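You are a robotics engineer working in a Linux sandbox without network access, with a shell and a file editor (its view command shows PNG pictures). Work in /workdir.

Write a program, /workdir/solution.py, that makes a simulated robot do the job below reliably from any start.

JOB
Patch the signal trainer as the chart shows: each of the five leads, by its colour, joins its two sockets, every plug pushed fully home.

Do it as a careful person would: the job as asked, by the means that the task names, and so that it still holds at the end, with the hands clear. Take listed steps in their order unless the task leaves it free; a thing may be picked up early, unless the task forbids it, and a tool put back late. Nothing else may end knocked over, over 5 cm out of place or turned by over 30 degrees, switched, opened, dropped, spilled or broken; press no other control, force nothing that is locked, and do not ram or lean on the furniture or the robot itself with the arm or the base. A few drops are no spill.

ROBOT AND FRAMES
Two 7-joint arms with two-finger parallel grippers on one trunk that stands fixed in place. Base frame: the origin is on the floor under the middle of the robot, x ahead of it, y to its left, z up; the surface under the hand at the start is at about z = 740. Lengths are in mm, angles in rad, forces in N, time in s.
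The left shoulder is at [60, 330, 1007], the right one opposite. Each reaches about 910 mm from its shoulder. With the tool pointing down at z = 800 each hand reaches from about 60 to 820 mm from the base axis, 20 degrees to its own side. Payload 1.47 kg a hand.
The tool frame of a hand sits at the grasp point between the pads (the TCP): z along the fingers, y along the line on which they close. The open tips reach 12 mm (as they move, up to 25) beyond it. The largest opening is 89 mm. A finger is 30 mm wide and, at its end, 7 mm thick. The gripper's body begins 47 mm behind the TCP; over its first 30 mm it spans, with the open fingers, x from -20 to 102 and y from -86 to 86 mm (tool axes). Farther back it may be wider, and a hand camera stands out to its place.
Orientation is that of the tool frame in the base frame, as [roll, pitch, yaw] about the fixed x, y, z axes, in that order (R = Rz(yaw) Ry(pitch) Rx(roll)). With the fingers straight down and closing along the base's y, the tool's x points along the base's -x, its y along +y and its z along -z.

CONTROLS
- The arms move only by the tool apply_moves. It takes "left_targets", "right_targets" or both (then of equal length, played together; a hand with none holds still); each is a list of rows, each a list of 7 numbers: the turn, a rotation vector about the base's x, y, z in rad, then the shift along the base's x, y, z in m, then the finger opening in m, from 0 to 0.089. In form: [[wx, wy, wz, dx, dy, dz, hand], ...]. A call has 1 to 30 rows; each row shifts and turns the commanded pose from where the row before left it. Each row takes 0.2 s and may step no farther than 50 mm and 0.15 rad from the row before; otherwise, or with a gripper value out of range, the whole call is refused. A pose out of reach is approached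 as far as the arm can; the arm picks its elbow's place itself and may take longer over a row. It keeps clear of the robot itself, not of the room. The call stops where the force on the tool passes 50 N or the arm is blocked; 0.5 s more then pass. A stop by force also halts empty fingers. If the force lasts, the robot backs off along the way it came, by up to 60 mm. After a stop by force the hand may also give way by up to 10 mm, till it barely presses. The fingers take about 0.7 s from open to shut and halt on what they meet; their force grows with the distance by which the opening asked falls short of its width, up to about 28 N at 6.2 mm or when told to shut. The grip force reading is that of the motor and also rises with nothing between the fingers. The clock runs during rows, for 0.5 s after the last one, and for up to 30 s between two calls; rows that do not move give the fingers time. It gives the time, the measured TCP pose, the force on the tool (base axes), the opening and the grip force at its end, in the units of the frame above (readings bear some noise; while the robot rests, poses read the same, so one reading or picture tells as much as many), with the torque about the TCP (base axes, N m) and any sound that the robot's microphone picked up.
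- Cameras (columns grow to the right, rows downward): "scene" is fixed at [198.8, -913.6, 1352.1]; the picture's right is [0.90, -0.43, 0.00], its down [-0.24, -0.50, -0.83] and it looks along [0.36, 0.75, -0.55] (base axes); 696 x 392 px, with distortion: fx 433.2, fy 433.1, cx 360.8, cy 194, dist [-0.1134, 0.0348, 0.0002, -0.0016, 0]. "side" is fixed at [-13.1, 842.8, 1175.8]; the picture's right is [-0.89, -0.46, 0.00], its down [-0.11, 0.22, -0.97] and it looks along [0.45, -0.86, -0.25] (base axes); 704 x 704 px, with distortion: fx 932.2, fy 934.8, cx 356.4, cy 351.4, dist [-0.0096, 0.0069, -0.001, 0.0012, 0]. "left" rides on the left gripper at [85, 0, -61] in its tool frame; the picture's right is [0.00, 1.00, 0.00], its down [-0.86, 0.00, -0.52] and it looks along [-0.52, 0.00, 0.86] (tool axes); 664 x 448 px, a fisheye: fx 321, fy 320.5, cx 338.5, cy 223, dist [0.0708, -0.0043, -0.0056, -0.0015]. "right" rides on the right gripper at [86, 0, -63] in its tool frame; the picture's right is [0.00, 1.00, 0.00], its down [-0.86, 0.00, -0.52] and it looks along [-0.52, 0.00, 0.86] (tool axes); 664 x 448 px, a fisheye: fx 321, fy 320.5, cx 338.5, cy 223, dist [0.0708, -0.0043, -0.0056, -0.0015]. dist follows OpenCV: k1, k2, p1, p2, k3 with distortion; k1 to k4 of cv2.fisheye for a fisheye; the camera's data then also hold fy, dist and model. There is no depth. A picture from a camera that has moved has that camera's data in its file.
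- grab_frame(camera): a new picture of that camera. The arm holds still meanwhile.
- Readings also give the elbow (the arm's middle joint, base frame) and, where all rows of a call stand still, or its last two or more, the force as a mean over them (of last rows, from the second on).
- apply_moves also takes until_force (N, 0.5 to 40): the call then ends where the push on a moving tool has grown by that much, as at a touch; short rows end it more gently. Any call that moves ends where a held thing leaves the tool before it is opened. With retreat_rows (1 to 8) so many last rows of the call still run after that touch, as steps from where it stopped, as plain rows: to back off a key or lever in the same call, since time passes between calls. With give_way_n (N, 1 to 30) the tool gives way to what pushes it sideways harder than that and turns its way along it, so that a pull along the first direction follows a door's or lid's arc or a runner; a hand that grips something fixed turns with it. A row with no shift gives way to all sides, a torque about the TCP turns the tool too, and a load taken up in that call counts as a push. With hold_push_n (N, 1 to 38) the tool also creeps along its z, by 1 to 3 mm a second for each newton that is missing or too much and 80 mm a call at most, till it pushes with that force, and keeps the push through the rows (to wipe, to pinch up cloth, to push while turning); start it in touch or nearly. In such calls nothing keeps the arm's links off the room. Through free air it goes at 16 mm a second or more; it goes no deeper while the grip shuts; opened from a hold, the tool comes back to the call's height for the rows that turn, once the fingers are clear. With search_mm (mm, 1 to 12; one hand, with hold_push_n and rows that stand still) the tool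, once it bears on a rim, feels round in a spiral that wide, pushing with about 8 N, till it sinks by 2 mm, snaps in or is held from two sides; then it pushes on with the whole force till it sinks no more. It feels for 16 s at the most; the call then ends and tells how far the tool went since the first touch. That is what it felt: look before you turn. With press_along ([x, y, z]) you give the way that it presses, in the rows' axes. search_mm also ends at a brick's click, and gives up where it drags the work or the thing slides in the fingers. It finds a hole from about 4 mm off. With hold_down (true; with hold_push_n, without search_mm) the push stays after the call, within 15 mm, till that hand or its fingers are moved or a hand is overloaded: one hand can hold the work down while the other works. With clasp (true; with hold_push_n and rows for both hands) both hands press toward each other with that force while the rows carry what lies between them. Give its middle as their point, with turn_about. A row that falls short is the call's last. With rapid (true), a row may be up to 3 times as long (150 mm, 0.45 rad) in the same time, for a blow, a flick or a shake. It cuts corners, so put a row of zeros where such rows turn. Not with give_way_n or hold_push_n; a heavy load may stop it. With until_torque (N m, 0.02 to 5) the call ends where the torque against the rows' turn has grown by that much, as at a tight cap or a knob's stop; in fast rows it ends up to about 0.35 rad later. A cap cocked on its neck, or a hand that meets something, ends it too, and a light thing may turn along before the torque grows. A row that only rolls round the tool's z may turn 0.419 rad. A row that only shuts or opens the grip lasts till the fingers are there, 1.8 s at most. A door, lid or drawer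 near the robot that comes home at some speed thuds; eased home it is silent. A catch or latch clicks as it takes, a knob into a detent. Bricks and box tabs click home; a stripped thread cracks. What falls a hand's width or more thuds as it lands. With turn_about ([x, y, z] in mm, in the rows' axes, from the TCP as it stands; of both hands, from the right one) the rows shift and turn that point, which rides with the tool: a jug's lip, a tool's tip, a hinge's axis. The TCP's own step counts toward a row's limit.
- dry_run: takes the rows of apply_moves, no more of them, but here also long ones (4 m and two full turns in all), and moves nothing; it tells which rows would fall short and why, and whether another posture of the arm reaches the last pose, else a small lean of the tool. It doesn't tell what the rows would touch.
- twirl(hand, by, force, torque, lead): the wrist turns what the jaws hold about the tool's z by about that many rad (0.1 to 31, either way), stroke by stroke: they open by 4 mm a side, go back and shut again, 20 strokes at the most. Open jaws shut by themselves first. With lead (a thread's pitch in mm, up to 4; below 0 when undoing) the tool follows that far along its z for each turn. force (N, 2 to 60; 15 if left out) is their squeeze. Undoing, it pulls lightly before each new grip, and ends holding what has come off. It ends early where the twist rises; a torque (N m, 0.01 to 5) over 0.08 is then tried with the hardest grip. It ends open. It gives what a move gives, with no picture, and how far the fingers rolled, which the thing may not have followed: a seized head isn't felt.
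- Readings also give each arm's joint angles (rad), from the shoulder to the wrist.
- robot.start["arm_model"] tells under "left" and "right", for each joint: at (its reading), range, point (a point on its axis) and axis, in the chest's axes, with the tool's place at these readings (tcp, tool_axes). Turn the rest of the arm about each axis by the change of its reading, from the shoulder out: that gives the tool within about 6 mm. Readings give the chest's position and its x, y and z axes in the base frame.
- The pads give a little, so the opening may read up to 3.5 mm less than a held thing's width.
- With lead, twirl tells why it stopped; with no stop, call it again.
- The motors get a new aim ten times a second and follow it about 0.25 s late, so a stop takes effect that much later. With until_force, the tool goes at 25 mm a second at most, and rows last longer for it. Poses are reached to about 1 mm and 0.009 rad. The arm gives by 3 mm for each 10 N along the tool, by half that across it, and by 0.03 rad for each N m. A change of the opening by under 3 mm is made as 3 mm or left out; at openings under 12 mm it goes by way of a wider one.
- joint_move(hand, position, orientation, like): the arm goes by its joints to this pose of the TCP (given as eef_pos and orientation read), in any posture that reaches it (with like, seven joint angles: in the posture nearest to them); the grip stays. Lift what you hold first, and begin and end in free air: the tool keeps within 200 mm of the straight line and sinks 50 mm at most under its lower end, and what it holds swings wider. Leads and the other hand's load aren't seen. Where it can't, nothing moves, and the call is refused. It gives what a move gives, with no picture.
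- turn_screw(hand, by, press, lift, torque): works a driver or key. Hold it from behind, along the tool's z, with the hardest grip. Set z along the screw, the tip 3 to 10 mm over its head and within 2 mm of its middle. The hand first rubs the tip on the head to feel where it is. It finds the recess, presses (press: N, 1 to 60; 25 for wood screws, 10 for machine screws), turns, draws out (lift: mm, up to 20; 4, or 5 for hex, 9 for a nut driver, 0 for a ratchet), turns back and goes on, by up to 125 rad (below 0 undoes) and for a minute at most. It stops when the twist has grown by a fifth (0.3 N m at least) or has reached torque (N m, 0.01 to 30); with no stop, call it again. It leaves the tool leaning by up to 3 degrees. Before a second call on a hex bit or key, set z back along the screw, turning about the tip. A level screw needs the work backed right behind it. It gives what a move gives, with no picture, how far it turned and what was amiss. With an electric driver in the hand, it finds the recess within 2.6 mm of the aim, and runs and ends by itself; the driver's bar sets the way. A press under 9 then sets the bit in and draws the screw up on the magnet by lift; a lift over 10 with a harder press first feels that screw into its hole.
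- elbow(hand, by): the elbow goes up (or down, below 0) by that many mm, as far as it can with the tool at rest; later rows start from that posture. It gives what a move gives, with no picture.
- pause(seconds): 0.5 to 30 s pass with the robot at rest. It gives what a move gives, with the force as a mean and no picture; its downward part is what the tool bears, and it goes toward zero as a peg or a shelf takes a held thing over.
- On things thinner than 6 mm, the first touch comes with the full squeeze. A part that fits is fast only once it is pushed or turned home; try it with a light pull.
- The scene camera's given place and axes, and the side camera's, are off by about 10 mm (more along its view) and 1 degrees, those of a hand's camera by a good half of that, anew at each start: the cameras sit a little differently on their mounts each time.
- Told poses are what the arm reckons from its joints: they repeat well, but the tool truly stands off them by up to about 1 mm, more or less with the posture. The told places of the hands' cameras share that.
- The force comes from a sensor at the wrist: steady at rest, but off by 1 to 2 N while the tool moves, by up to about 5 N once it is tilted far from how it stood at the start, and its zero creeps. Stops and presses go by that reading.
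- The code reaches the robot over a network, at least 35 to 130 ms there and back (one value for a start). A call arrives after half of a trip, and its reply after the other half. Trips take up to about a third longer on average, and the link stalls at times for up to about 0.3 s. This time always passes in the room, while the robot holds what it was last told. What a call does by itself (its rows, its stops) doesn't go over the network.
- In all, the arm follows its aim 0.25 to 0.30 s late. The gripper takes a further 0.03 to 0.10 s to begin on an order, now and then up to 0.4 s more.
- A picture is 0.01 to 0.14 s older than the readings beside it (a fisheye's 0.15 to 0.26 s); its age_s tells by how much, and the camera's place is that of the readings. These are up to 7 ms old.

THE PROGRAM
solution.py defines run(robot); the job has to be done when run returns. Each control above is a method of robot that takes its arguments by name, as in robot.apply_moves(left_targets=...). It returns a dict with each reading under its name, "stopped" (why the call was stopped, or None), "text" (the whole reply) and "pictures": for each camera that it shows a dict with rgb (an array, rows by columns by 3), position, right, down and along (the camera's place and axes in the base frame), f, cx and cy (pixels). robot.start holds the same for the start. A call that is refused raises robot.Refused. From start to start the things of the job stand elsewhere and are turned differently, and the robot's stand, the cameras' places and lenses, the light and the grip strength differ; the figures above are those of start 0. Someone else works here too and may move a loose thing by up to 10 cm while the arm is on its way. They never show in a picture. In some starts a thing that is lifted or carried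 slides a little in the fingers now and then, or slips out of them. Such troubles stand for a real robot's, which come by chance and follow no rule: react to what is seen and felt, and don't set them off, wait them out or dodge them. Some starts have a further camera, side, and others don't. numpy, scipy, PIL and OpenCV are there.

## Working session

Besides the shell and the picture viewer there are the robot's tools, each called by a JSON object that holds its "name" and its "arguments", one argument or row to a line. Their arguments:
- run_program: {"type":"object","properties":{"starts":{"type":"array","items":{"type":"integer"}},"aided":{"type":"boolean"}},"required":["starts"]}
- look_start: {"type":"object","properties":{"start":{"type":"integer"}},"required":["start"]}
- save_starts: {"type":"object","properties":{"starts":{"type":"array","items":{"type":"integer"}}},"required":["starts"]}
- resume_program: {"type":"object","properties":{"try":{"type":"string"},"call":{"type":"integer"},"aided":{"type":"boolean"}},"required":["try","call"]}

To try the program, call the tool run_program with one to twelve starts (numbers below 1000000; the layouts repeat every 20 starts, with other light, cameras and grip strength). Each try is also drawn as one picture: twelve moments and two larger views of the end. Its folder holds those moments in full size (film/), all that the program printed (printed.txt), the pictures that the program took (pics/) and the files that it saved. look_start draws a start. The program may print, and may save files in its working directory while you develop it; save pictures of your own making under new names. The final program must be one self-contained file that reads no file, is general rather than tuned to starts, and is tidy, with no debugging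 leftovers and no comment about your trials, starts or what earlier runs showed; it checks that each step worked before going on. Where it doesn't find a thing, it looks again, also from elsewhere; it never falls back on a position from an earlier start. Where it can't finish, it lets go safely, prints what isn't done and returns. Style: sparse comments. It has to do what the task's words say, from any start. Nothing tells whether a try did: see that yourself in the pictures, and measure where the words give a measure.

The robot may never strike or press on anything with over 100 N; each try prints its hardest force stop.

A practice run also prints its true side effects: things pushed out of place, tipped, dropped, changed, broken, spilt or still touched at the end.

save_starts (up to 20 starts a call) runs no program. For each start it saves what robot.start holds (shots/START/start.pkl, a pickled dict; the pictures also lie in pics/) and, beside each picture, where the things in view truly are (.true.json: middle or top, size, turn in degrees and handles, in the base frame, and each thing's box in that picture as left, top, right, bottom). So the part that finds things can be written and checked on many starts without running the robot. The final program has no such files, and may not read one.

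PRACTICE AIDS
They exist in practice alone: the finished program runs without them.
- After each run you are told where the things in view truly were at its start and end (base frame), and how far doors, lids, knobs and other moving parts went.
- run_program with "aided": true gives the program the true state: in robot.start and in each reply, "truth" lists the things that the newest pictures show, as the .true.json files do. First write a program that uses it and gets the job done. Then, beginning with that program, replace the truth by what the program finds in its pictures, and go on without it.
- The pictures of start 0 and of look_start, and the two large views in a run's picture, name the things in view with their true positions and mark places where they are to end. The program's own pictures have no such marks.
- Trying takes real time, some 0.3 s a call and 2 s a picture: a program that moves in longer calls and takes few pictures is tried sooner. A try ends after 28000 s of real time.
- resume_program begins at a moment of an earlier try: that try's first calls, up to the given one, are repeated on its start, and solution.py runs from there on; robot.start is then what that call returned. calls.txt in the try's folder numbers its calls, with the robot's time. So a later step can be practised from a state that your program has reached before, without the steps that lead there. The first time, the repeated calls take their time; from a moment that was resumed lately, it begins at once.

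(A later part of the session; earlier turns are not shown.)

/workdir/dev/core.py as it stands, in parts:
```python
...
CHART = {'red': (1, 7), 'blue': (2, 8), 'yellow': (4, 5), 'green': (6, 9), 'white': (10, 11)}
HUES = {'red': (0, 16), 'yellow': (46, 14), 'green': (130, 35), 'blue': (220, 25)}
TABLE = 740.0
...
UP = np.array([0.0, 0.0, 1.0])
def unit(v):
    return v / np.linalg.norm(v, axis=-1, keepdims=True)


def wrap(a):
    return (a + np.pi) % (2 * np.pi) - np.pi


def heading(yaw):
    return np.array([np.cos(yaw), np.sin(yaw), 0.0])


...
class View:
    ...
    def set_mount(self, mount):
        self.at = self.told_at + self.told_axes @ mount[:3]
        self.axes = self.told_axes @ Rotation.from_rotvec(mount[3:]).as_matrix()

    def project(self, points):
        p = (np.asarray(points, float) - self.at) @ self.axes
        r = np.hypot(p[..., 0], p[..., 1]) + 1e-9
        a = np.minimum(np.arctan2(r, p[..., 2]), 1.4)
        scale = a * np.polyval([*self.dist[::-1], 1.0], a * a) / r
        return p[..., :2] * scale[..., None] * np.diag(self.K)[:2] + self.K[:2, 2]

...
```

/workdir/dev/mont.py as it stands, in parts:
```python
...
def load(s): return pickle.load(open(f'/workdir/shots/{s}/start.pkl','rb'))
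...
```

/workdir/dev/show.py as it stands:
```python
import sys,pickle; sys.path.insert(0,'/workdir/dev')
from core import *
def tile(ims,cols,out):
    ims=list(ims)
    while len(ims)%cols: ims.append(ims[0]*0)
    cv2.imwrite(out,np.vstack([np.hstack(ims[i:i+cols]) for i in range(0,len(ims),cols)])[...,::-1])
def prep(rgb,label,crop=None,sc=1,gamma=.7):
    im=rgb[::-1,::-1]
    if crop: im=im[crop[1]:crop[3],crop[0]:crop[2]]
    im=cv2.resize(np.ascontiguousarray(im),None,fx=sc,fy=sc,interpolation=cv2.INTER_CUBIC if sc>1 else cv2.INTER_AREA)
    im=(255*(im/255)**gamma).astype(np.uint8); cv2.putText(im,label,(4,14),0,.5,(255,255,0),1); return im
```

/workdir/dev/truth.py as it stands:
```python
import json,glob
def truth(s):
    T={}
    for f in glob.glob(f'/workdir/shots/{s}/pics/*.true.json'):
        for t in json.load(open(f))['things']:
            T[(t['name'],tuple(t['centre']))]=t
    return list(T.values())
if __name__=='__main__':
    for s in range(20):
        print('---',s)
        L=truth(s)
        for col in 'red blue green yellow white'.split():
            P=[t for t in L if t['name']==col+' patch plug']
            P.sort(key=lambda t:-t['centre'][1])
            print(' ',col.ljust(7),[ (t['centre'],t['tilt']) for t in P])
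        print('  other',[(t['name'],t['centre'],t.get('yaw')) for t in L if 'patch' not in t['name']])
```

View /workdir/start0/pics/000_scene.png

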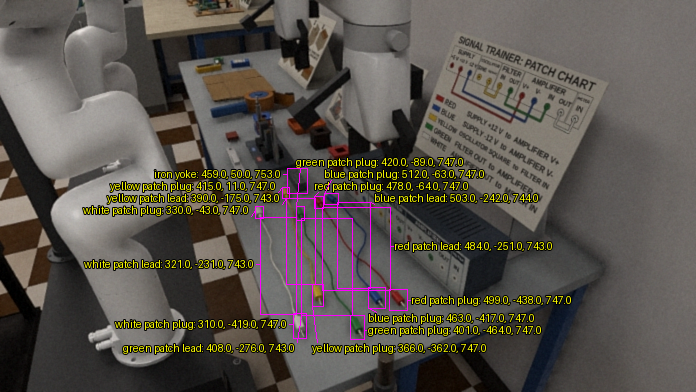

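```bash
cd /workdir; cat > dev/v1.py <<'E'
import sys; sys.path.insert(0,'/workdir/dev')
from show import *
log,mount,panel=pickle.load(open('runs/005_start11/log.pkl','rb'))
print([(i,l[0]) for i,l in enumerate(log)])
tile([prep(log[i][1].rgb,f'{i} {log[i][0]}',sc=0.75) for i in (0,1,6,7,8,9,10,11,12)],3,'view/a.png')
E
python3 dev/v1.py; cat runs/005_start11/log.txt | head -40; python3 dev/truth.py | head -50
```

```text
[(0, 'start'), (1, 'cal'), (2, 'cal'), (3, 'cal'), (4, 'cal'), (5, 'cal'), (6, 'over'), (7, 'hover'), (8, 'gripped'), (9, 'lifted'), (10, 'front'), (11, 'in'), (12, 'left'), (13, 'over'), (14, 'hover'), (15, 'gripped'), (16, 'lifted'), (17, 'front'), (18, 'in'), (19, 'left'), (20, 'over'), (21, 'hover'), (22, 'gripped'), (23, 'lifted'), (24, 'front'), (25, 'in'), (26, 'left'), (27, 'over'), (28, 'hover'), (29, 'gripped'), (30, 'lifted'), (31, 'front'), (32, 'in'), (33, 'left'), (34, 'over'), (35, 'hover'), (36, 'gripped'), (37, 'lifted'), (38, 'front'), (39, 'in'), (40, 'left'), (41, 'over'), (42, 'hover'), (43, 'gripped'), (44, 'lifted'), (45, 'front'), (46, 'in'), (47, 'left'), (48, 'over'), (49, 'hover'), (50, 'gripped'), (51, 'lifted'), (52, 'front'), (53, 'in'), (54, 'left'), (55, 'over'), (56, 'hover'), (57, 'gripped'), (58, 'lifted'), (59, 'front'), (60, 'in'), (61, 'left'), (62, 'over'), (63, 'hover'), (64, 'gripped'), (65, 'lifted'), (66, 'front'), (67, 'in'), (68, 'left'), (69, 'over'), (70, 'hover'), (71, 'gripped'), (72, 'lifted'), (73, 'front'), (74, 'in'), (75, 'left'), (76, 'over')]
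[-1.6 -0.7  1. ] [-0.2  0.3 -0.2] [ 677.7 -191.7  785. ] -4.106054292741273 0.10744158755770172 [10, 10, 10, 12, 9]
== red 7
goto [ 568.  -183.8 1000. ] turn -55 err [ 0.  -0.2 -0.1] 0.1 [0.74, 0.2, -0.52, 1.72, 0.11, 1.24, 2.97] [154.0, -279.2, 1285.2] None
[(array([633.,   2., 747.]), np.float64(1.4940244355251187)), (array([ 604., -373.,  747.]), np.float64(-1.6475682180646747))]
goto [ 604.7 -364.   900. ] turn 245 err [-0.3 -0.9 -1.1] -0.0 [0.18, 0.33, -0.27, 1.83, 0.1, 1.0, -1.63] [203.2, -317.9, 1267.8] None
goto [ 604.7 -364.   796.6] turn 0 err [-0.8  1.6 13.2] -0.0 [0.15, 0.46, -0.23, 1.92, 0.15, 0.78, -1.65] [236.0, -315.0, 1247.1] stopped in row 5 (right hand): the force on the tool passed its limit at 50 N (the readings are from after the stop); the commanded pose is now the measured one
down [ 0.2  0.9 43.7] [-0.4 -0.3  1.1] stopped in row 1 (right hand): the force on the tool changed by as much as was asked; the commanded pose now lies on the row's line, as far along as the tool got
grip 0.0 22.5 [-0.1 -0.2  0.1]
goto [ 599.1 -238.7  880. ] turn 90 err [-0.8 -0.   0.1] -0.3 [0.1, 0.34, 0.07, 1.86, -0.03, 0.94, -2.88] [206.1, -311.1, 1266.0] None
goto [ 632.  -241.   804.6] turn 0 err [ 0.8  0.2 -0.2] 0.3 [0.12, 0.56, 0.04, 1.76, -0.03, 0.83, -2.9] [259.1, -303.9, 1227.0] None
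[(array([633.,   2., 747.]), np.float64(1.4940244355251187)), (array([ 604., -373.,  747.]), np.float64(-1.6475682180646747))]
36 depth 36.2 [0.1 0.  0.1] 0.0 None []
33 depth 33.3 [-0.1 -0.2 -0.1] 0.0 None []
30 depth 30.0 [ 0.1 -0.2  0.3] 0.0 None []
27 depth 27.0 [-0.1 -0.5  0.2] 0.0 None []
24 depth 23.9 [ 0.2 -0.3  0. ] 0.0 None []
22 depth 21.7 [-0.1  0.   0.1] 0.0 None []
20 depth 20.4 [-0.3  0.  -0. ] 0.0 None []
18 depth 17.5 [ 0.3 -0.2  0.2] 0.0 None []
16 depth 16.0 [0.1 0.  0. ] 0.0 None []
[(array([633.,   2., 747.]), np.float64(1.4940244355251187)), (array([ 604., -373.,  747.]), np.float64(-1.6475682180646747))] [ 661.9 -243.2  785. ]
== red 1
goto [ 568.  -183.8 1000. ] turn -25 err [ 0.  -0.7 -0.5] -0.2 [0.22, 0.18, 0.06, 1.72, -0.01, 1.24, -2.34] [161.0, -304.0, 1286.1] None
[(array([633.,   2., 747.]), np.float64(1.4940244355251187)), (array([ 604., -373.,  747.]), np.float64(-1.6475682180646747))]
goto [ 604.7 -364.   900. ] turn -65 err [0.1 0.6 0. ] 0.3 [0.13, 0.32, -0.21, 1.84, 0.08, 0.98, -1.61] [201.1, -323.0, 1269.1] None
goto [ 604.7 -364.   796.6] turn 0 err [ 2.5  0.2 10.5] -0.3 [0.1, 0.44, -0.18, 1.96, 0.12, 0.69, -1.63] [232.0, -320.9, 1250.0] None
down [ 3.8  0.5 39.9] [-1.   0.7  1.7] stopped in row 1 (right hand): the force on the tool changed by as much as was asked; the commanded pose now lies on the row's line, as far along as the tool got
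grip 0.0 23.0 [-0.1  0.1  0.5]
goto [614.1 -29.2 880. ] turn 91 err [0.2 0.2 0.6] -0.2 [0.35, 0.64, 0.2, 1.41, -0.13, 1.1, -2.5] [258.0, -246.0, 1211.9] None
goto [647.1 -31.6 804.6] turn 0 err [-0.1 -0.   0. ] 0.3 [0.35, 0.84, 0.18, 1.3, -0.16, 1.03, -2.52] [293.9, -234.9, 1165.0] None
[(array([633.,   2., 747.]), np.float64(1.4940244355251187)), (array([ 604., -373.,  747.]), np.float64(-1.6475682180646747))]
36 depth 35.8 [-0.  -0.1  0.1] 0.0 None []
33 depth 33.3 [-0.  -0.2  0.1] 0.0 None []
30 depth 30.0 [0.1 0.  0.1] 0.0 None []
27 depth 27.3 [0.  0.  0.1] 0.0 None []
24 depth 24.0 [ 0.  -0.1 -0.1] 0.0 None []
22 depth 21.9 [-0.  -0.2 -0.2] 0.0 None []
20 depth 20.1 [ 0.1 -0.1  0. ] 0.0 None []
18 depth 17.7 [ 0.1 -0.1  0.1] 0.0 None []
16 depth 16.4 [ 0. -0.  0.] 0.0 None []
--- 0
  red     [([478.0, -64.0, 747.0], 90), ([499.0, -438.0, 747.0], 90)]
  blue    [([512.0, -63.0, 747.0], 90), ([463.0, -417.0, 747.0], 90)]
  green   [([420.0, -89.0, 747.0], 90), ([401.0, -464.0, 747.0], 90)]
  yellow  [([415.0, 11.0, 747.0], 90), ([366.0, -362.0, 747.0], 90)]
  white   [([330.0, -43.0, 747.0], 90), ([310.0, -419.0, 747.0], 90)]
  other [('iron yoke', [459.0, 50.0, 753.0], -90.0)]
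--- 1
  red     [([515.0, -40.0, 747.0], 90), ([508.0, -416.0, 747.0], 90)]
  blue    [([453.0, -28.0, 747.0], 90), ([452.0, -404.0, 747.0], 90)]
  green   [([408.0, -38.0, 747.0], 90), ([408.0, -414.0, 747.0], 90)]
  yellow  [([373.0, -42.0, 747.0], 90), ([373.0, -418.0, 747.0], 90)]
  white   [([327.0, 31.0, 747.0], 90), ([337.0, -345.0, 747.0], 90)]
  other [('brass thumb nut', [369.0, 68.0, 747.0], -90.0)]
--- 2
  red     [([632.0, -47.0, 747.0], 90), ([622.0, -423.0, 747.0], 90)]
  blue    [([567.0, -23.0, 747.0], 90), ([542.0, -398.0, 747.0], 90)]
  green   [([510.0, -42.0, 747.0], 90), ([510.0, -418.0, 747.0], 90)]
  yellow  [([473.0, -42.0, 747.0], 90), ([473.0, -418.0, 747.0], 90)]
  white   [([431.0, -39.0, 747.0], 90), ([432.0, -415.0, 747.0], 90)]
  other [('brass thumb nut', [469.0, 68.0, 747.0], -90.0)]
--- 3
  red     [([665.0, 36.0, 747.0], 90), ([584.0, -331.0, 747.0], 90)]
  blue    [([564.0, -63.0, 747.0], 90), ([582.0, -439.0, 747.0], 90)]
  green   [([508.0, -24.0, 747.0], 90), ([504.0, -400.0, 747.0], 90)]
  yellow  [([424.0, 54.0, 747.0], 90), ([480.0, -317.0, 747.0], 90)]
  white   [([419.0, -30.0, 747.0], 90), ([403.0, -406.0, 747.0], 90)]
  other [('brass thumb nut', [469.0, 68.0, 747.0], -90.0)]
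--- 4
  red     [([503.0, 22.0, 747.0], 90), ([454.0, -351.0, 747.0], 90)]
  blue    [([397.0, 2.0, 747.0], 90), ([395.0, -373.0, 747.0], 90)]
  green   [([365.0, 2.0, 747.0], 90), ([357.0, -373.0, 747.0], 90)]
  yellow  [([328.0, -18.0, 747.0], 90), ([324.0, -394.0, 747.0], 90)]
  white   [([292.0, -43.0, 747.0], 90), ([248.0, -416.0, 747.0], 90)]
  other [('iron yoke', [409.0, 100.0, 753.0], -90.0)]
--- 5
  red     [([583.0, 38.0, 747.0], 90), ([541.0, -335.0, 747.0], 90)]
  blue    [([553.0, -78.0, 747.0], 90), ([497.0, -450.0, 747.0], 90)]
  green   [([405.0, -35.0, 747.0], 90), ([416.0, -410.0, 747.0], 90)]
  yellow  [([373.0, -42.0, 747.0], 90), ([373.0, -418.0, 747.0], 90)]
  white   [([300.0, 7.0, 747.0], 90), ([328.0, -368.0, 747.0], 90)]
  other [('iron yoke', [459.0, 100.0, 753.0], -90.0)]
--- 6
  red     [([537.0, -15.0, 747.0], 90), ([533.0, -391.0, 747.0], 90)]
  blue    [([490.0, -6.0, 747.0], 90), ([497.0, -382.0, 747.0], 90)]
  green   [([460.0, -42.0, 747.0], 90), ([460.0, -418.0, 747.0], 90)]
  yellow  [([417.0, 6.0, 747.0], 90), ([425.0, -370.0, 747.0], 90)]
  white   [([364.0, -24.0, 747.0], 90), ([393.0, -398.0, 747.0], 90)]
  other [('brass thumb nut', [419.0, 68.0, 747.0], -90.0)]
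--- 7
```

View /workdir/view/a.png

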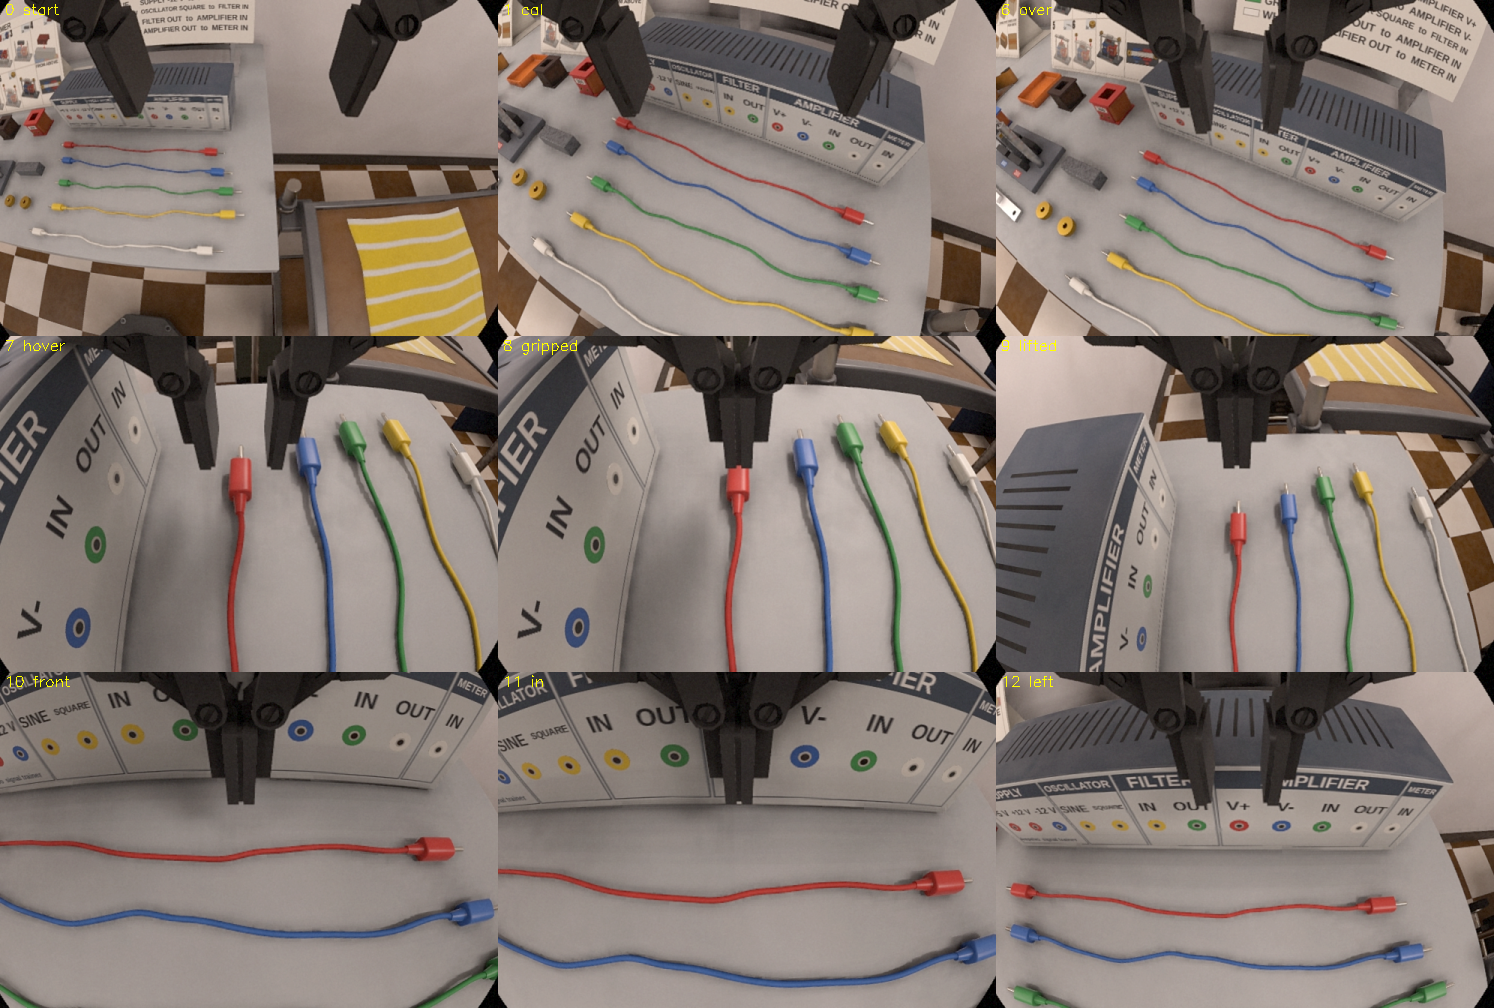

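```bash
cd /workdir; cat > dev/v1.py <<'E'
import sys; sys.path.insert(0,'/workdir/dev')
from show import *
log,mount,panel=pickle.load(open('runs/005_start11/log.pkl','rb'))
ids=[21,22,23,24,25,26, 35,36,37,38,39,40, 63,64,65,66,67,68]
tile([prep(log[i][1].rgb,f'{i} {log[i][0]}',crop=(275,50,375,220),sc=2.5,gamma=.6) for i in ids],6,'view/a.png')
tile([prep(log[i][1].rgb,f'{i} {log[i][0]}',sc=1) for i in (48,62,69,76)],2,'view/b.png')
E
python3 dev/v1.py
```

```text
(no output)
```

View /workdir/view/a.png

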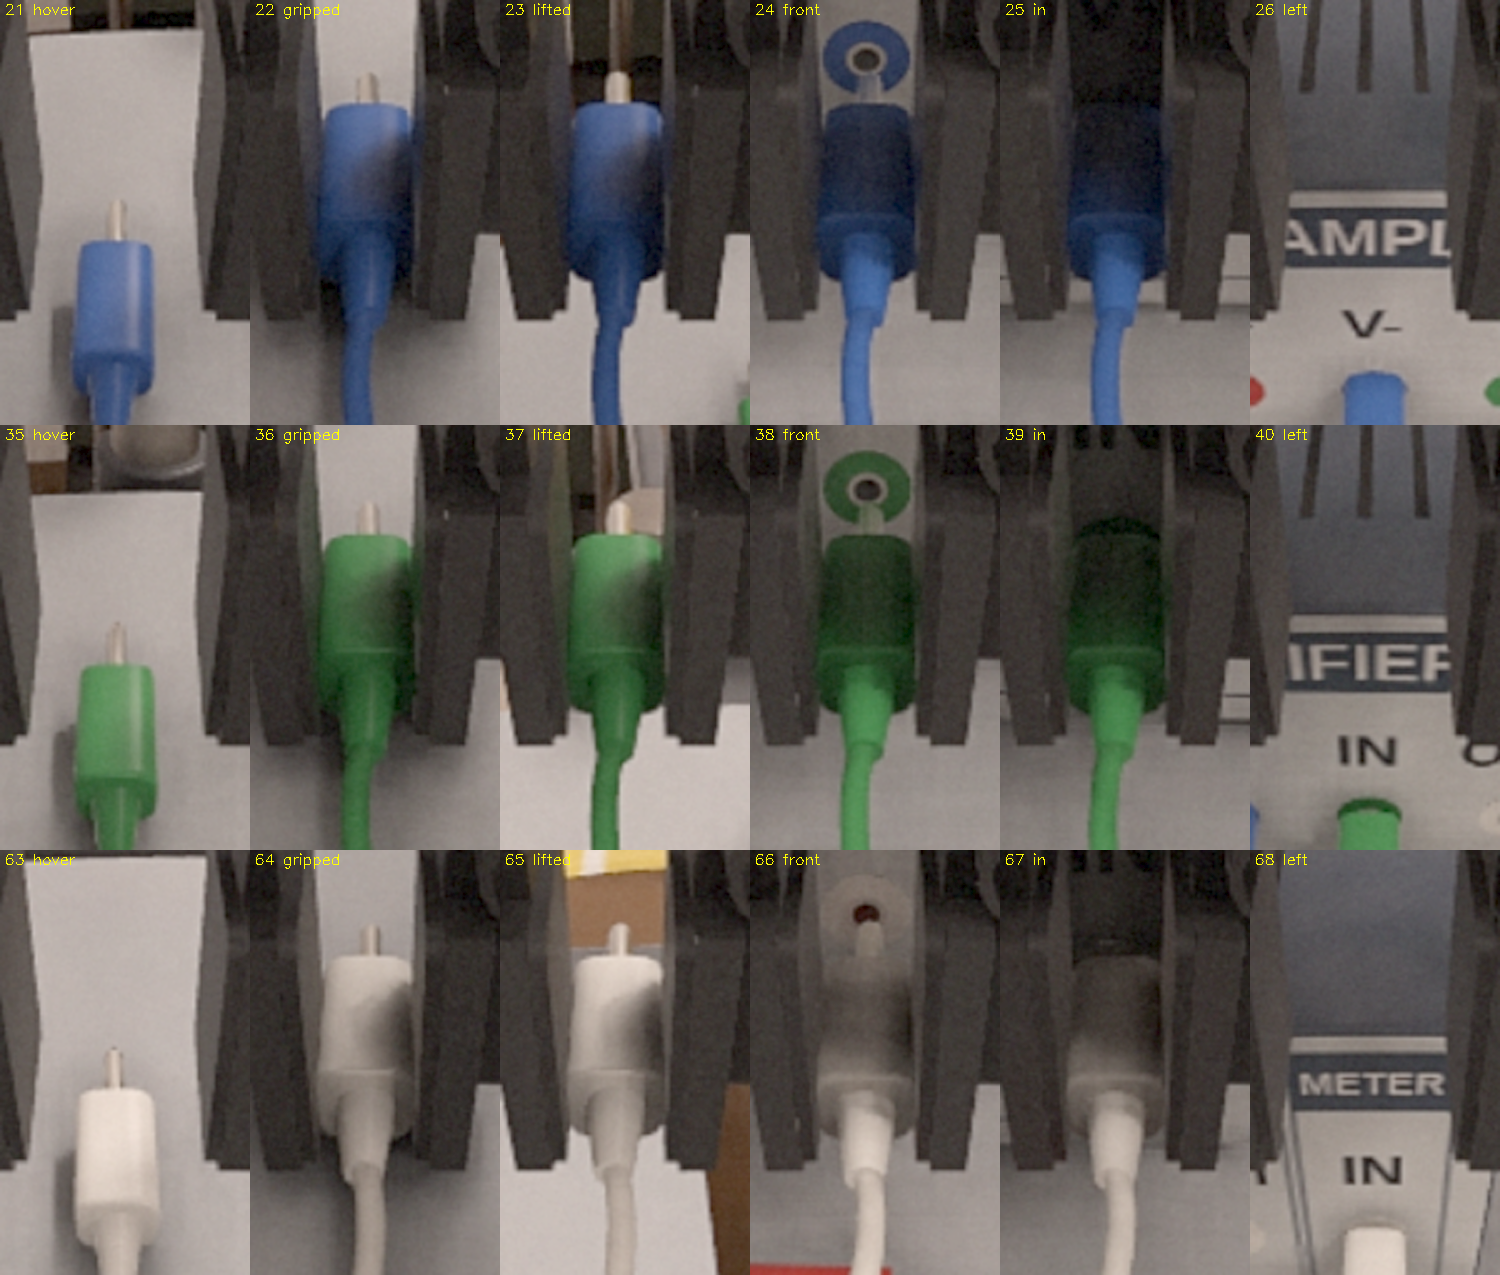

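View /workdir/view/b.png

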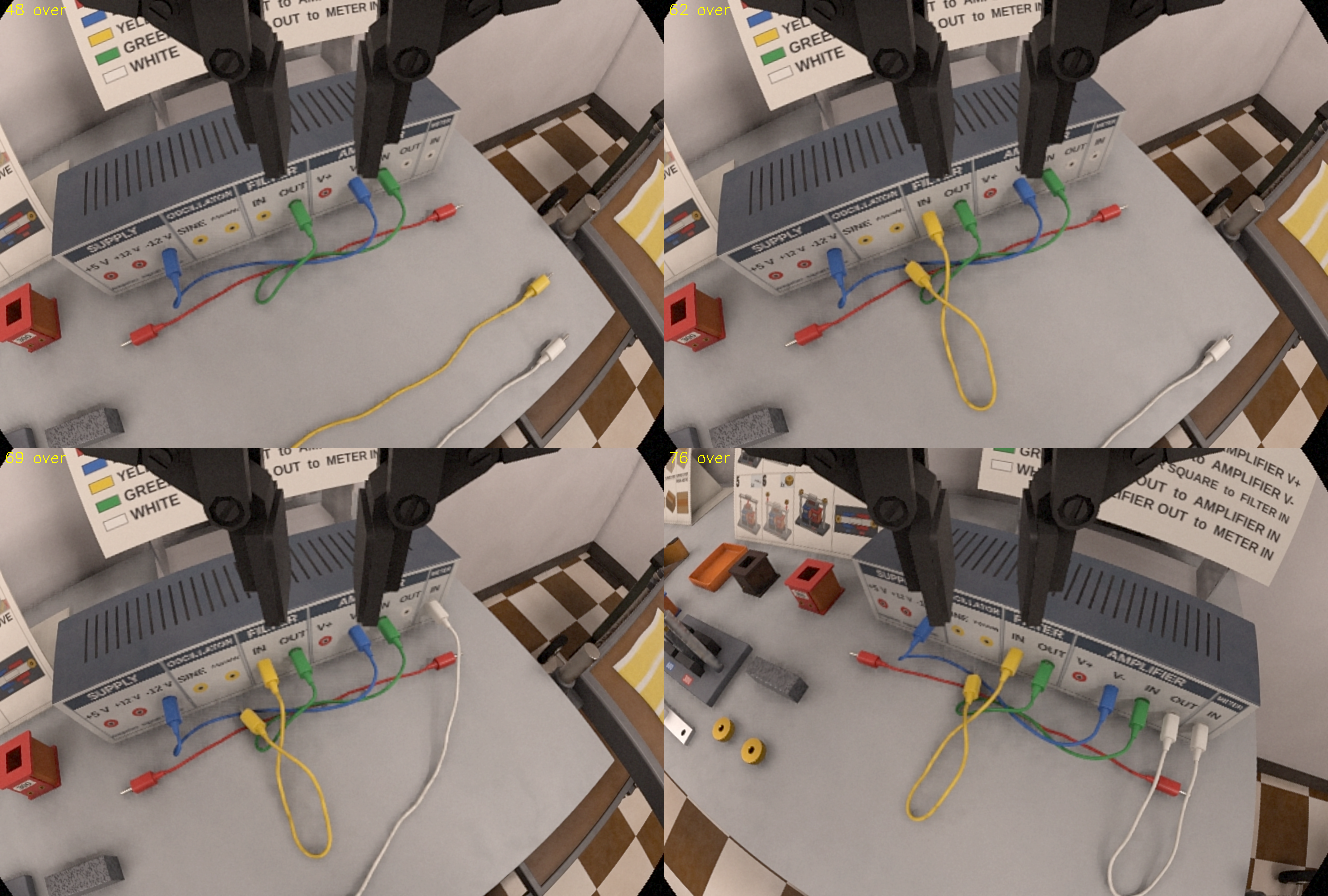

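```bash
cd /workdir; cat > dev/det.py <<'E'
from core import *

def ramp(x, low, high):
    return np.clip((x - low) / (high - low), 0, 1)

def ring(x, half, corner):
    a = np.radians(np.arange(12) // 3 * 90 + np.arange(12) % 3 * 45)
    c = np.radians(np.arange(12) // 3 * 90 + 45)
    inner = (half - corner) * np.sqrt(2)
    return np.stack([np.full(12, x), inner * np.cos(c) + corner * np.cos(a), inner * np.sin(c) + corner * np.sin(a)], 1)

BODY = np.vstack([ring(14, 7, 3), ring(-14, 7, 3)])
RELIEF = np.vstack([ring(-14, 4, 4), ring(-26, 2.8, 2.8)])
PIN = np.vstack([ring(14, 2, 2), ring(30, 2, 2)])

def share(view, colour):
    cache = view.__dict__.setdefault('_share', {})
    if colour not in cache:
        h, s, v = np.moveaxis(view.hsv, 2, 0)
        if colour == 'white':
            small = (np.clip(v[::3, ::3], 0, 1) * 255).astype(np.uint8)
            ground = cv2.resize(cv2.medianBlur(small, 35), v.shape[::-1]) / 255
            m = ramp(v / (ground + 0.01), 1.05, 1.3) * ramp(s, 0.25, 0.15)
        else:
            hue, span = HUES[colour]
            m = ramp(np.abs((h - hue + 180) % 360 - 180), span * 1.3, span * 0.8) * ramp(s, 0.2, 0.55) * ramp(v, 0.05, 0.12)
        cache[colour] = m.astype(np.float32)
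    return cache[colour]

def sample(image, pixels):
    p = np.asarray(pixels, np.float32)
    flat = p.reshape(-1, 1, 2) if p.ndim != 3 else p
    return cv2.remap(image, flat, None, cv2.INTER_LINEAR).reshape(p.shape[:-1])

def outside(view, points, pixels):
    hull = cv2.convexHull(view.project(points).astype(np.float32))[:, 0].astype(float)
    edge = np.roll(hull, -1, 0) - hull
    normal = unit(edge[:, ::-1] * [1, -1] + 1e-9)
    return (pixels @ normal.T - (hull * normal).sum(1)).max(1)

class Plug:
    def __init__(self, colour, at, yaw, tilt=0.0):
        self.colour, self.at, self.yaw, self.tilt = colour, np.array(at, float), wrap(yaw), tilt
        c, s = np.cos(tilt), np.sin(tilt)
        self.axes = np.stack([c * heading(yaw) + s * UP, heading(yaw + np.pi / 2), c * UP - s * heading(yaw)], 1)
        self.score = 0.0

    def place(self, points):
        return self.at + np.asarray(points, float) @ self.axes.T

    def margin(self, view, pixels):
        return np.minimum(*(outside(view, self.place(part), pixels) for part in (BODY, RELIEF)))

def patch(view, plug, reach=5.0):
    scale = view.K[0, 0] / np.linalg.norm(plug.at - view.at)
    corners = view.project(plug.place(np.vstack([BODY, RELIEF])))
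    step = max(1, int(scale * 0.8))
    low = np.maximum(corners.min(0) - reach * scale, 0).astype(int)
    high = np.minimum(corners.max(0) + reach * scale, view.rgb.shape[1::-1]).astype(int)
    pixels = np.mgrid[low[0]:high[0]:step, low[1]:high[1]:step].reshape(2, -1).T
    pixels = pixels[plug.margin(view, pixels) < reach * scale]
    tail = np.vstack([ring(-26, 3, 3), ring(-34, 7, 7)])
    free = (outside(view, plug.place(tail), pixels) > 0) & ((outside(view, plug.place(PIN), pixels) > scale) | (plug.colour != 'white'))
    return pixels[free | (plug.margin(view, pixels) < 0)], scale

def rate(view, plug):
    pixels, scale = patch(view, plug, 3.5)
    seen, margin = share(view, plug.colour)[pixels[:, 1], pixels[:, 0]], plug.margin(view, pixels)
    inner, outer = seen[margin < -0.5], seen[margin > 0.5]
    return inner.mean() - outer.mean() if min(len(inner), len(outer)) > 10 else 0.0

def refine(view, plug):
    for blur in (1.5, 0.5):
        pixels, scale = patch(view, plug)
        if len(pixels) < 30:
            return plug
        seen = share(view, plug.colour)[pixels[:, 1], pixels[:, 0]]
        def posed(x):
            return Plug(plug.colour, plug.at + [x[0], x[1], 0], plug.yaw + x[2] / 20)
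        def misfit(x):
            return 0.5 - 0.5 * np.tanh(posed(x - 10).margin(view, pixels) / max(1, blur * scale)) - seen
        plug = posed(least_squares(misfit, np.full(3, 10.0), diff_step=0.01, max_nfev=8, xtol=1e-3, ftol=1e-3).x - 10)
    plug.score = rate(view, plug)
    return plug

def cord_behind(view, plug):
    fan = np.array([heading(plug.yaw + np.pi + a) for a in np.linspace(-1.2, 1.2, 25)])
    points = plug.place([-26, 0, -3]) + fan[:, None] * np.arange(7, 24, 2)[:, None]
    return sample(share(view, plug.colour), view.project(points)).mean(1).max()

def find_plugs(view, colour, centre, radius, allowed=None):
    grid = np.mgrid[-radius:radius:1.5, -radius:radius:1.5].transpose(1, 2, 0) + centre[:2]
    grid = np.dstack([grid, np.full(grid.shape[:2], TABLE + 7)])
    flat = sample(share(view, colour), view.project(grid))
    if allowed is not None:
        flat = flat * allowed(grid)
    mass = ndimage.gaussian_filter(flat, 3)
    blob = mass - ndimage.gaussian_filter(flat, 12)
    peaks = np.argwhere((mass == ndimage.maximum_filter(mass, 13)) & (mass > 0.55) & (blob > 0.3))
    found = []
    for i, j in sorted(peaks, key=lambda p: -blob[tuple(p)])[:8]:
        trials = [Plug(colour, grid[i, j], yaw) for yaw in np.arange(8) * np.pi / 8]
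        best = max(trials, key=lambda p: rate(view, p))
        both = [refine(view, Plug(colour, best.at, best.yaw + flip)) for flip in (0, np.pi)]
        for p in both:
            p.cord = cord_behind(view, p)
        both.sort(key=lambda p: -p.score - 0.2 * p.cord)
        both[0].other = both[1]
        found.append(both[0])
    return sorted(found, key=lambda p: -p.score)
E
cat > dev/t1.py <<'E'
import sys,time; sys.path.insert(0,'/workdir/dev')
from show import *; from det import *
np.set_printoptions(precision=1,suppress=True,legacy='1.25')
log,mount,panel=pickle.load(open(sys.argv[1]+'/log.pkl','rb'))
ok=lambda g:((panel.middle-g)@panel.inward>3)&(np.abs((g-panel.middle)@panel.left)<340)
for i,(tag,v,at,ax,w,t) in enumerate(log):
    if tag not in('over','hover') or i>int(sys.argv[2]): continue
    v.set_mount(mount); t=t['things'] if isinstance(t,dict) else t; t0=time.time()
    print(i,tag)
    for c in CHART:
        T=[np.array(x['centre']) for x in t if x['name']==c+' patch plug']
        R=find_plugs(v,c,panel.middle-170*panel.inward,340,ok) if tag=='over' else find_plugs(v,c,at,30)
        for p in R:
            q=p.place([3,0,0]); e=min([(x-q)@p.axes for x in T],key=np.linalg.norm) if T else None
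            print('   ',c,q[:2],round(np.degrees(p.yaw)),'sc %.2f cord %.2f | %.2f %.2f'%(p.score,p.cord,p.other.score,p.other.cord),e)
    print('   t',round(time.time()-t0,1))
E
python3 dev/t1.py runs/005_start11 8;  python3 dev/t1.py runs/005_start11 80 | tail -75
```

```text
6 over
    red [632.9  -0.6] 85 sc 0.97 cord 0.95 | 0.82 0.00 [2.6 0.1 0. ]
    red [ 604.5 -373.5] -94 sc 0.96 cord 0.98 | 0.78 0.00 [-0.5 -0.5  0. ]
    red [681.5 146.5] 89 sc 0.59 cord 0.96 | 0.49 0.87 [-145.2   46.4    0. ]
    red [682.2 120.9] 147 sc 0.36 cord 1.00 | 0.25 0.00 [-23.5 126.5   0. ]
    blue [586.5 -18. ] 85 sc 0.95 cord 0.72 | 0.81 0.00 [2.  0.6 0. ]
    blue [ 555.7 -390. ] -95 sc 0.95 cord 0.81 | 0.78 0.00 [ 0.1 -0.7  0. ]
    yellow [467.1 -40.1] 90 sc 0.91 cord 1.00 | 0.74 0.00 [2.1 0.1 0. ]
    yellow [467.4 130.2] -138 sc 0.50 cord 0.00 | 0.48 0.01 [111.7 125.7   0. ]
    yellow [466.6  67.8] -138 sc 0.44 cord 0.00 | 0.41 0.00 [70.4 79.   0. ]
    yellow [472.7  68.9] 10 sc 0.42 cord 0.00 | 0.42 0.00 [ -23.8 -104.4    0. ]
    green [525.8 -35.9] 88 sc 0.85 cord 0.60 | 0.74 0.00 [ 2.9 -0.1  0. ]
    green [ 513.8 -408.5] -92 sc 0.78 cord 0.70 | 0.64 0.00 [ 0.5 -0.8  0. ]
    white [404.7  -1.1] 93 sc 0.68 cord 0.55 | 0.62 0.00 [ 0.1 -1.3  0. ]
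    white [527.2 144.8] -2 sc 0.38 cord 0.10 | 0.35 0.01 [-116. -150.    0.]
    white [267.4  85.4] -97 sc 0.27 cord 0.75 | 0.28 0.20 [ 67.6 148.7   0. ]
   t 0.8
7 hover
    red [ 604.2 -373.3] -95 sc 0.95 cord 1.00 | 0.81 0.00 [-0.3 -0.2  0. ]
   t 0.1
    white [ 311.8 -484.6] 12 sc 0.23 cord 0.30 | 0.26 0.00 [108.1  87.7   0. ]
   t 0.9
56 hover
    yellow [473.1 -53.2] 51 sc 0.95 cord 0.99 | 0.83 0.00 [1.5 0.1 0. ]
   t 0.1
62 over
    red [632.2  -0.6] 91 sc 0.97 cord 0.99 | 0.81 0.00 [ 1.6 -0.8  0. ]
    red [ 604.  -372.4] -96 sc 0.96 cord 0.92 | 0.82 0.00 [0.6 0.  0. ]
    red [681.5 123. ] -88 sc 0.39 cord 0.96 | 0.46 0.08 [120.3 -52.5   0. ]
    blue [ 681.4 -296.5] -5 sc 0.74 cord 0.86 | 0.65 0.06 [-21.1  17.6  39. ]
    blue [695.5 -57.1] -3 sc 0.71 cord 0.87 | 0.62 0.15 [-19.9 -12.   39. ]
    blue [656.6 -54.3] 109 sc 0.35 cord 0.96 | 0.27 0.00 [-18.9 -13.   39. ]
    yellow [ 644.7 -136.9] 15 sc 0.79 cord 1.00 | 0.65 0.00 [-2.6  0.6  6. ]
    yellow [ 685.6 -176.2] -2 sc 0.55 cord 1.00 | 0.46 0.29 [-16.7   3.6  39. ]
    yellow [ 612.3 -148.7] 18 sc 0.38 cord 0.98 | 0.33 1.00 [31.8  2.2  6. ]
    green [ 678.7 -335.8] -4 sc 0.84 cord 0.61 | 0.78 0.00 [-25.4  22.   39. ]
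    green [ 686.4 -216.5] -4 sc 0.81 cord 0.46 | 0.74 0.01 [-25.    7.9  39. ]
    white [ 398.7 -380.4] -95 sc 0.59 cord 0.35 | 0.54 0.42 [-3.5  1.   0. ]
    white [ 317.6 -338. ] 112 sc 0.58 cord 0.00 | 0.55 0.00 [-67.2 -61.6   0. ]
    white [ 386.1 -475.9] 170 sc 0.55 cord 0.73 | 0.55 0.00 [  2.7 -99.9   0. ]
    white [ 376.8 -390.4] -89 sc 0.52 cord 0.50 | 0.48 0.55 [-13.1  23.3   0. ]
    white [ 316.8 -463.5] -9 sc 0.30 cord 0.54 | 0.30 0.00 [69.  98.2  0. ]
    white [ 243.6 -432.7] -59 sc 0.27 cord 0.48 | 0.21 0.19 [ 32.1 162.9   0. ]
    white [ 312.5 -482.9] 21 sc 0.21 cord 0.25 | 0.19 0.00 [119.2  68.1   0. ]
   t 1.1
63 hover
    white [ 400.4 -381.6] 88 sc 0.67 cord 0.18 | 0.65 0.23 [4.6 0.6 0. ]
    white [ 379.1 -346.2] 81 sc 0.55 cord 0.35 | 0.50 0.30 [-27.1 -25.6   0. ]
    white [ 379.2 -340.8] 82 sc 0.51 cord 0.62 | 0.45 0.22 [-33.  -25.6   0. ]
   t 0.5
69 over
    red [632.3  -1.2] 91 sc 0.97 cord 1.00 | 0.81 0.00 [ 2.2 -0.8  0. ]
    red [ 604.  -372.6] -96 sc 0.96 cord 0.95 | 0.83 0.00 [0.4 0.  0. ]
    red [681.7 122.8] -89 sc 0.38 cord 0.93 | 0.43 0.08 [120.7 -51.3   0. ]
    red [687.1 144.7] -164 sc 0.22 cord 1.00 | 0.13 0.00 [ 92.4 122.6   0. ]
    blue [ 681.3 -296.6] -5 sc 0.73 cord 0.89 | 0.64 0.13 [-21.   17.8  39. ]
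    blue [695.5 -57.6] -3 sc 0.73 cord 0.88 | 0.62 0.15 [-19.9 -11.5  39. ]
    blue [656.6 -54.5] 109 sc 0.33 cord 0.98 | 0.24 0.00 [-18.9 -12.8  39. ]
    yellow [ 644.9 -137.3] 15 sc 0.76 cord 1.00 | 0.63 0.00 [-2.7  1.   6. ]
    yellow [ 685.4 -176.3] -2 sc 0.57 cord 1.00 | 0.47 0.24 [-16.5   3.9  39. ]
    yellow [ 612.6 -148.7] 18 sc 0.36 cord 0.96 | 0.34 1.00 [31.5  2.   6. ]
    green [ 678.  -335.9] -4 sc 0.84 cord 0.62 | 0.77 0.01 [-24.6  22.3  39. ]
    green [ 686.1 -216.8] -4 sc 0.80 cord 0.49 | 0.74 0.01 [-24.7   8.3  39. ]
    white [ 670.6 -420.3] -13 sc 0.72 cord 0.67 | 0.64 0.18 [-26.5  33.4  39. ]
    white [ 384.5 -475.4] 160 sc 0.61 cord 0.90 | 0.59 0.27 [-219.4 -179.3   39. ]
    white [ 319.  -343.3] -79 sc 0.44 cord 0.49 | 0.49 0.00 [-206.4  150.9    0. ]
    white [ 316.9 -464.2] -11 sc 0.30 cord 0.54 | 0.28 0.00 [313.1 144.9  39. ]
    white [ 242.1 -433.4] -58 sc 0.30 cord 0.46 | 0.23 0.39 [-172.2  329.     0. ]
    white [ 311.7 -485.2] -2 sc 0.29 cord 0.00 | 0.28 0.00 [337.2 112.8  39. ]
   t 1.1
70 hover
    white [ 427.1 -109.8] 111 sc 0.80 cord 0.98 | 0.76 0.28 [-2.4 -0.1  0. ]
   t 0.1
76 over
    red [632.4  -1.7] 91 sc 0.97 cord 0.99 | 0.83 0.00 [ 2.7 -0.6  0. ]
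    red [ 604.4 -373. ] -96 sc 0.84 cord 0.95 | 0.67 0.00 [ 0.1 -0.4  0. ]
    red [681.7 145.1] 88 sc 0.51 cord 0.97 | 0.42 0.96 [-145.4   44.8    0. ]
    red [682.5 120.2] 149 sc 0.36 cord 1.00 | 0.25 0.00 [-18.8 127.7   0. ]
    blue [696.6 -47.9] -4 sc 0.81 cord 0.85 | 0.69 0.06 [-20.  -21.6  39. ]
    blue [ 681.2 -286.7] -5 sc 0.74 cord 0.99 | 0.64 0.08 [-20.    7.9  39. ]
    blue [658.2 -47.8] 102 sc 0.31 cord 0.87 | 0.18 0.00 [-23.4 -12.1  39. ]
    yellow [ 645.1 -137. ] 8 sc 0.76 cord 1.00 | 0.62 0.00 [-3.1  0.5  6. ]
    yellow [ 685.9 -167.5] -4 sc 0.50 cord 1.00 | 0.41 0.23 [-16.5  -5.8  39. ]
    yellow [465.9 133.3] 171 sc 0.45 cord 0.00 | 0.45 0.00 [-216.2  239.5    6. ]
    yellow [466.8  67.6] -137 sc 0.45 cord 0.00 | 0.41 0.00 [ 13.1 269.    6. ]
    yellow [465.8  68.6] 173 sc 0.44 cord 0.00 | 0.43 0.00 [-201.4  181.     6. ]
    yellow [ 629.5 -159.6] 167 sc 0.42 cord 1.00 | 0.41 1.00 [ -6.9 -24.9   6. ]
    yellow [ 614.9 -144.7] 16 sc 0.38 cord 0.99 | 0.34 1.00 [28.2  0.1  6. ]
    green [ 677.7 -326.2] -5 sc 0.80 cord 0.78 | 0.70 0.09 [-23.9  12.1  39. ]
    green [ 687.2 -207. ] -5 sc 0.77 cord 0.51 | 0.71 0.01 [-25.1  -2.1  39. ]
    white [ 673.7 -367.4] -7 sc 0.87 cord 1.00 | 0.77 0.57 [-19.9 -17.   39. ]
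    white [271.4  80. ] -95 sc 0.71 cord 0.36 | 0.73 0.07 [392.2 416.4  39. ]
    white [528.5 144.6] -4 sc 0.36 cord 0.13 | 0.32 0.05 [ 155.7 -482.3   39. ]
    white [304.5  27.5] -168 sc 0.32 cord 0.39 | 0.38 0.00 [-258.5  440.7   39. ]
   t 1.2
```

```bash
cd /workdir; python3 - <<'E'
import re
s=open('dev/det.py').read()
s=s.replace("""            small = (np.clip(v[::3, ::3], 0, 1) * 255).astype(np.uint8)
            ground = cv2.resize(cv2.medianBlur(small, 35), v.shape[::-1]) / 255
            m = ramp(v / (ground + 0.01), 1.05, 1.3) * ramp(s, 0.25, 0.15)
""","""            shrink = min(1.0, (view.at[2] - TABLE) / view.K[0, 0] / 1.8)
            small = cv2.GaussianBlur(cv2.resize(v, None, fx=shrink, fy=shrink, interpolation=cv2.INTER_AREA), (0, 0), 0.7)
            disc = cv2.getStructuringElement(cv2.MORPH_ELLIPSE, (15, 15))
            ground = cv2.resize(cv2.morphologyEx(small, cv2.MORPH_OPEN, disc), v.shape[::-1])
            m = ramp(v / (ground + 0.01), 1.08, 1.33) * ramp(s, 0.25, 0.15)
""")
open('dev/det.py','w').write(s)
E
cat > dev/v1.py <<'E'
import sys; sys.path.insert(0,'/workdir/dev')
from show import *; from det import *
log,mount,panel=pickle.load(open('runs/005_start11/log.pkl','rb'))
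ims=[]
for i in (0,62,63,70):
    v=log[i][1]; v.set_mount(mount)
    ims+=[prep(v.rgb,str(i),gamma=1),prep((np.dstack([share(v,'white')]*3)*255).astype(np.uint8),'',gamma=1)]
tile(ims,2,'view/a.png')
E
python3 dev/v1.py
```

```text
(no output)
```

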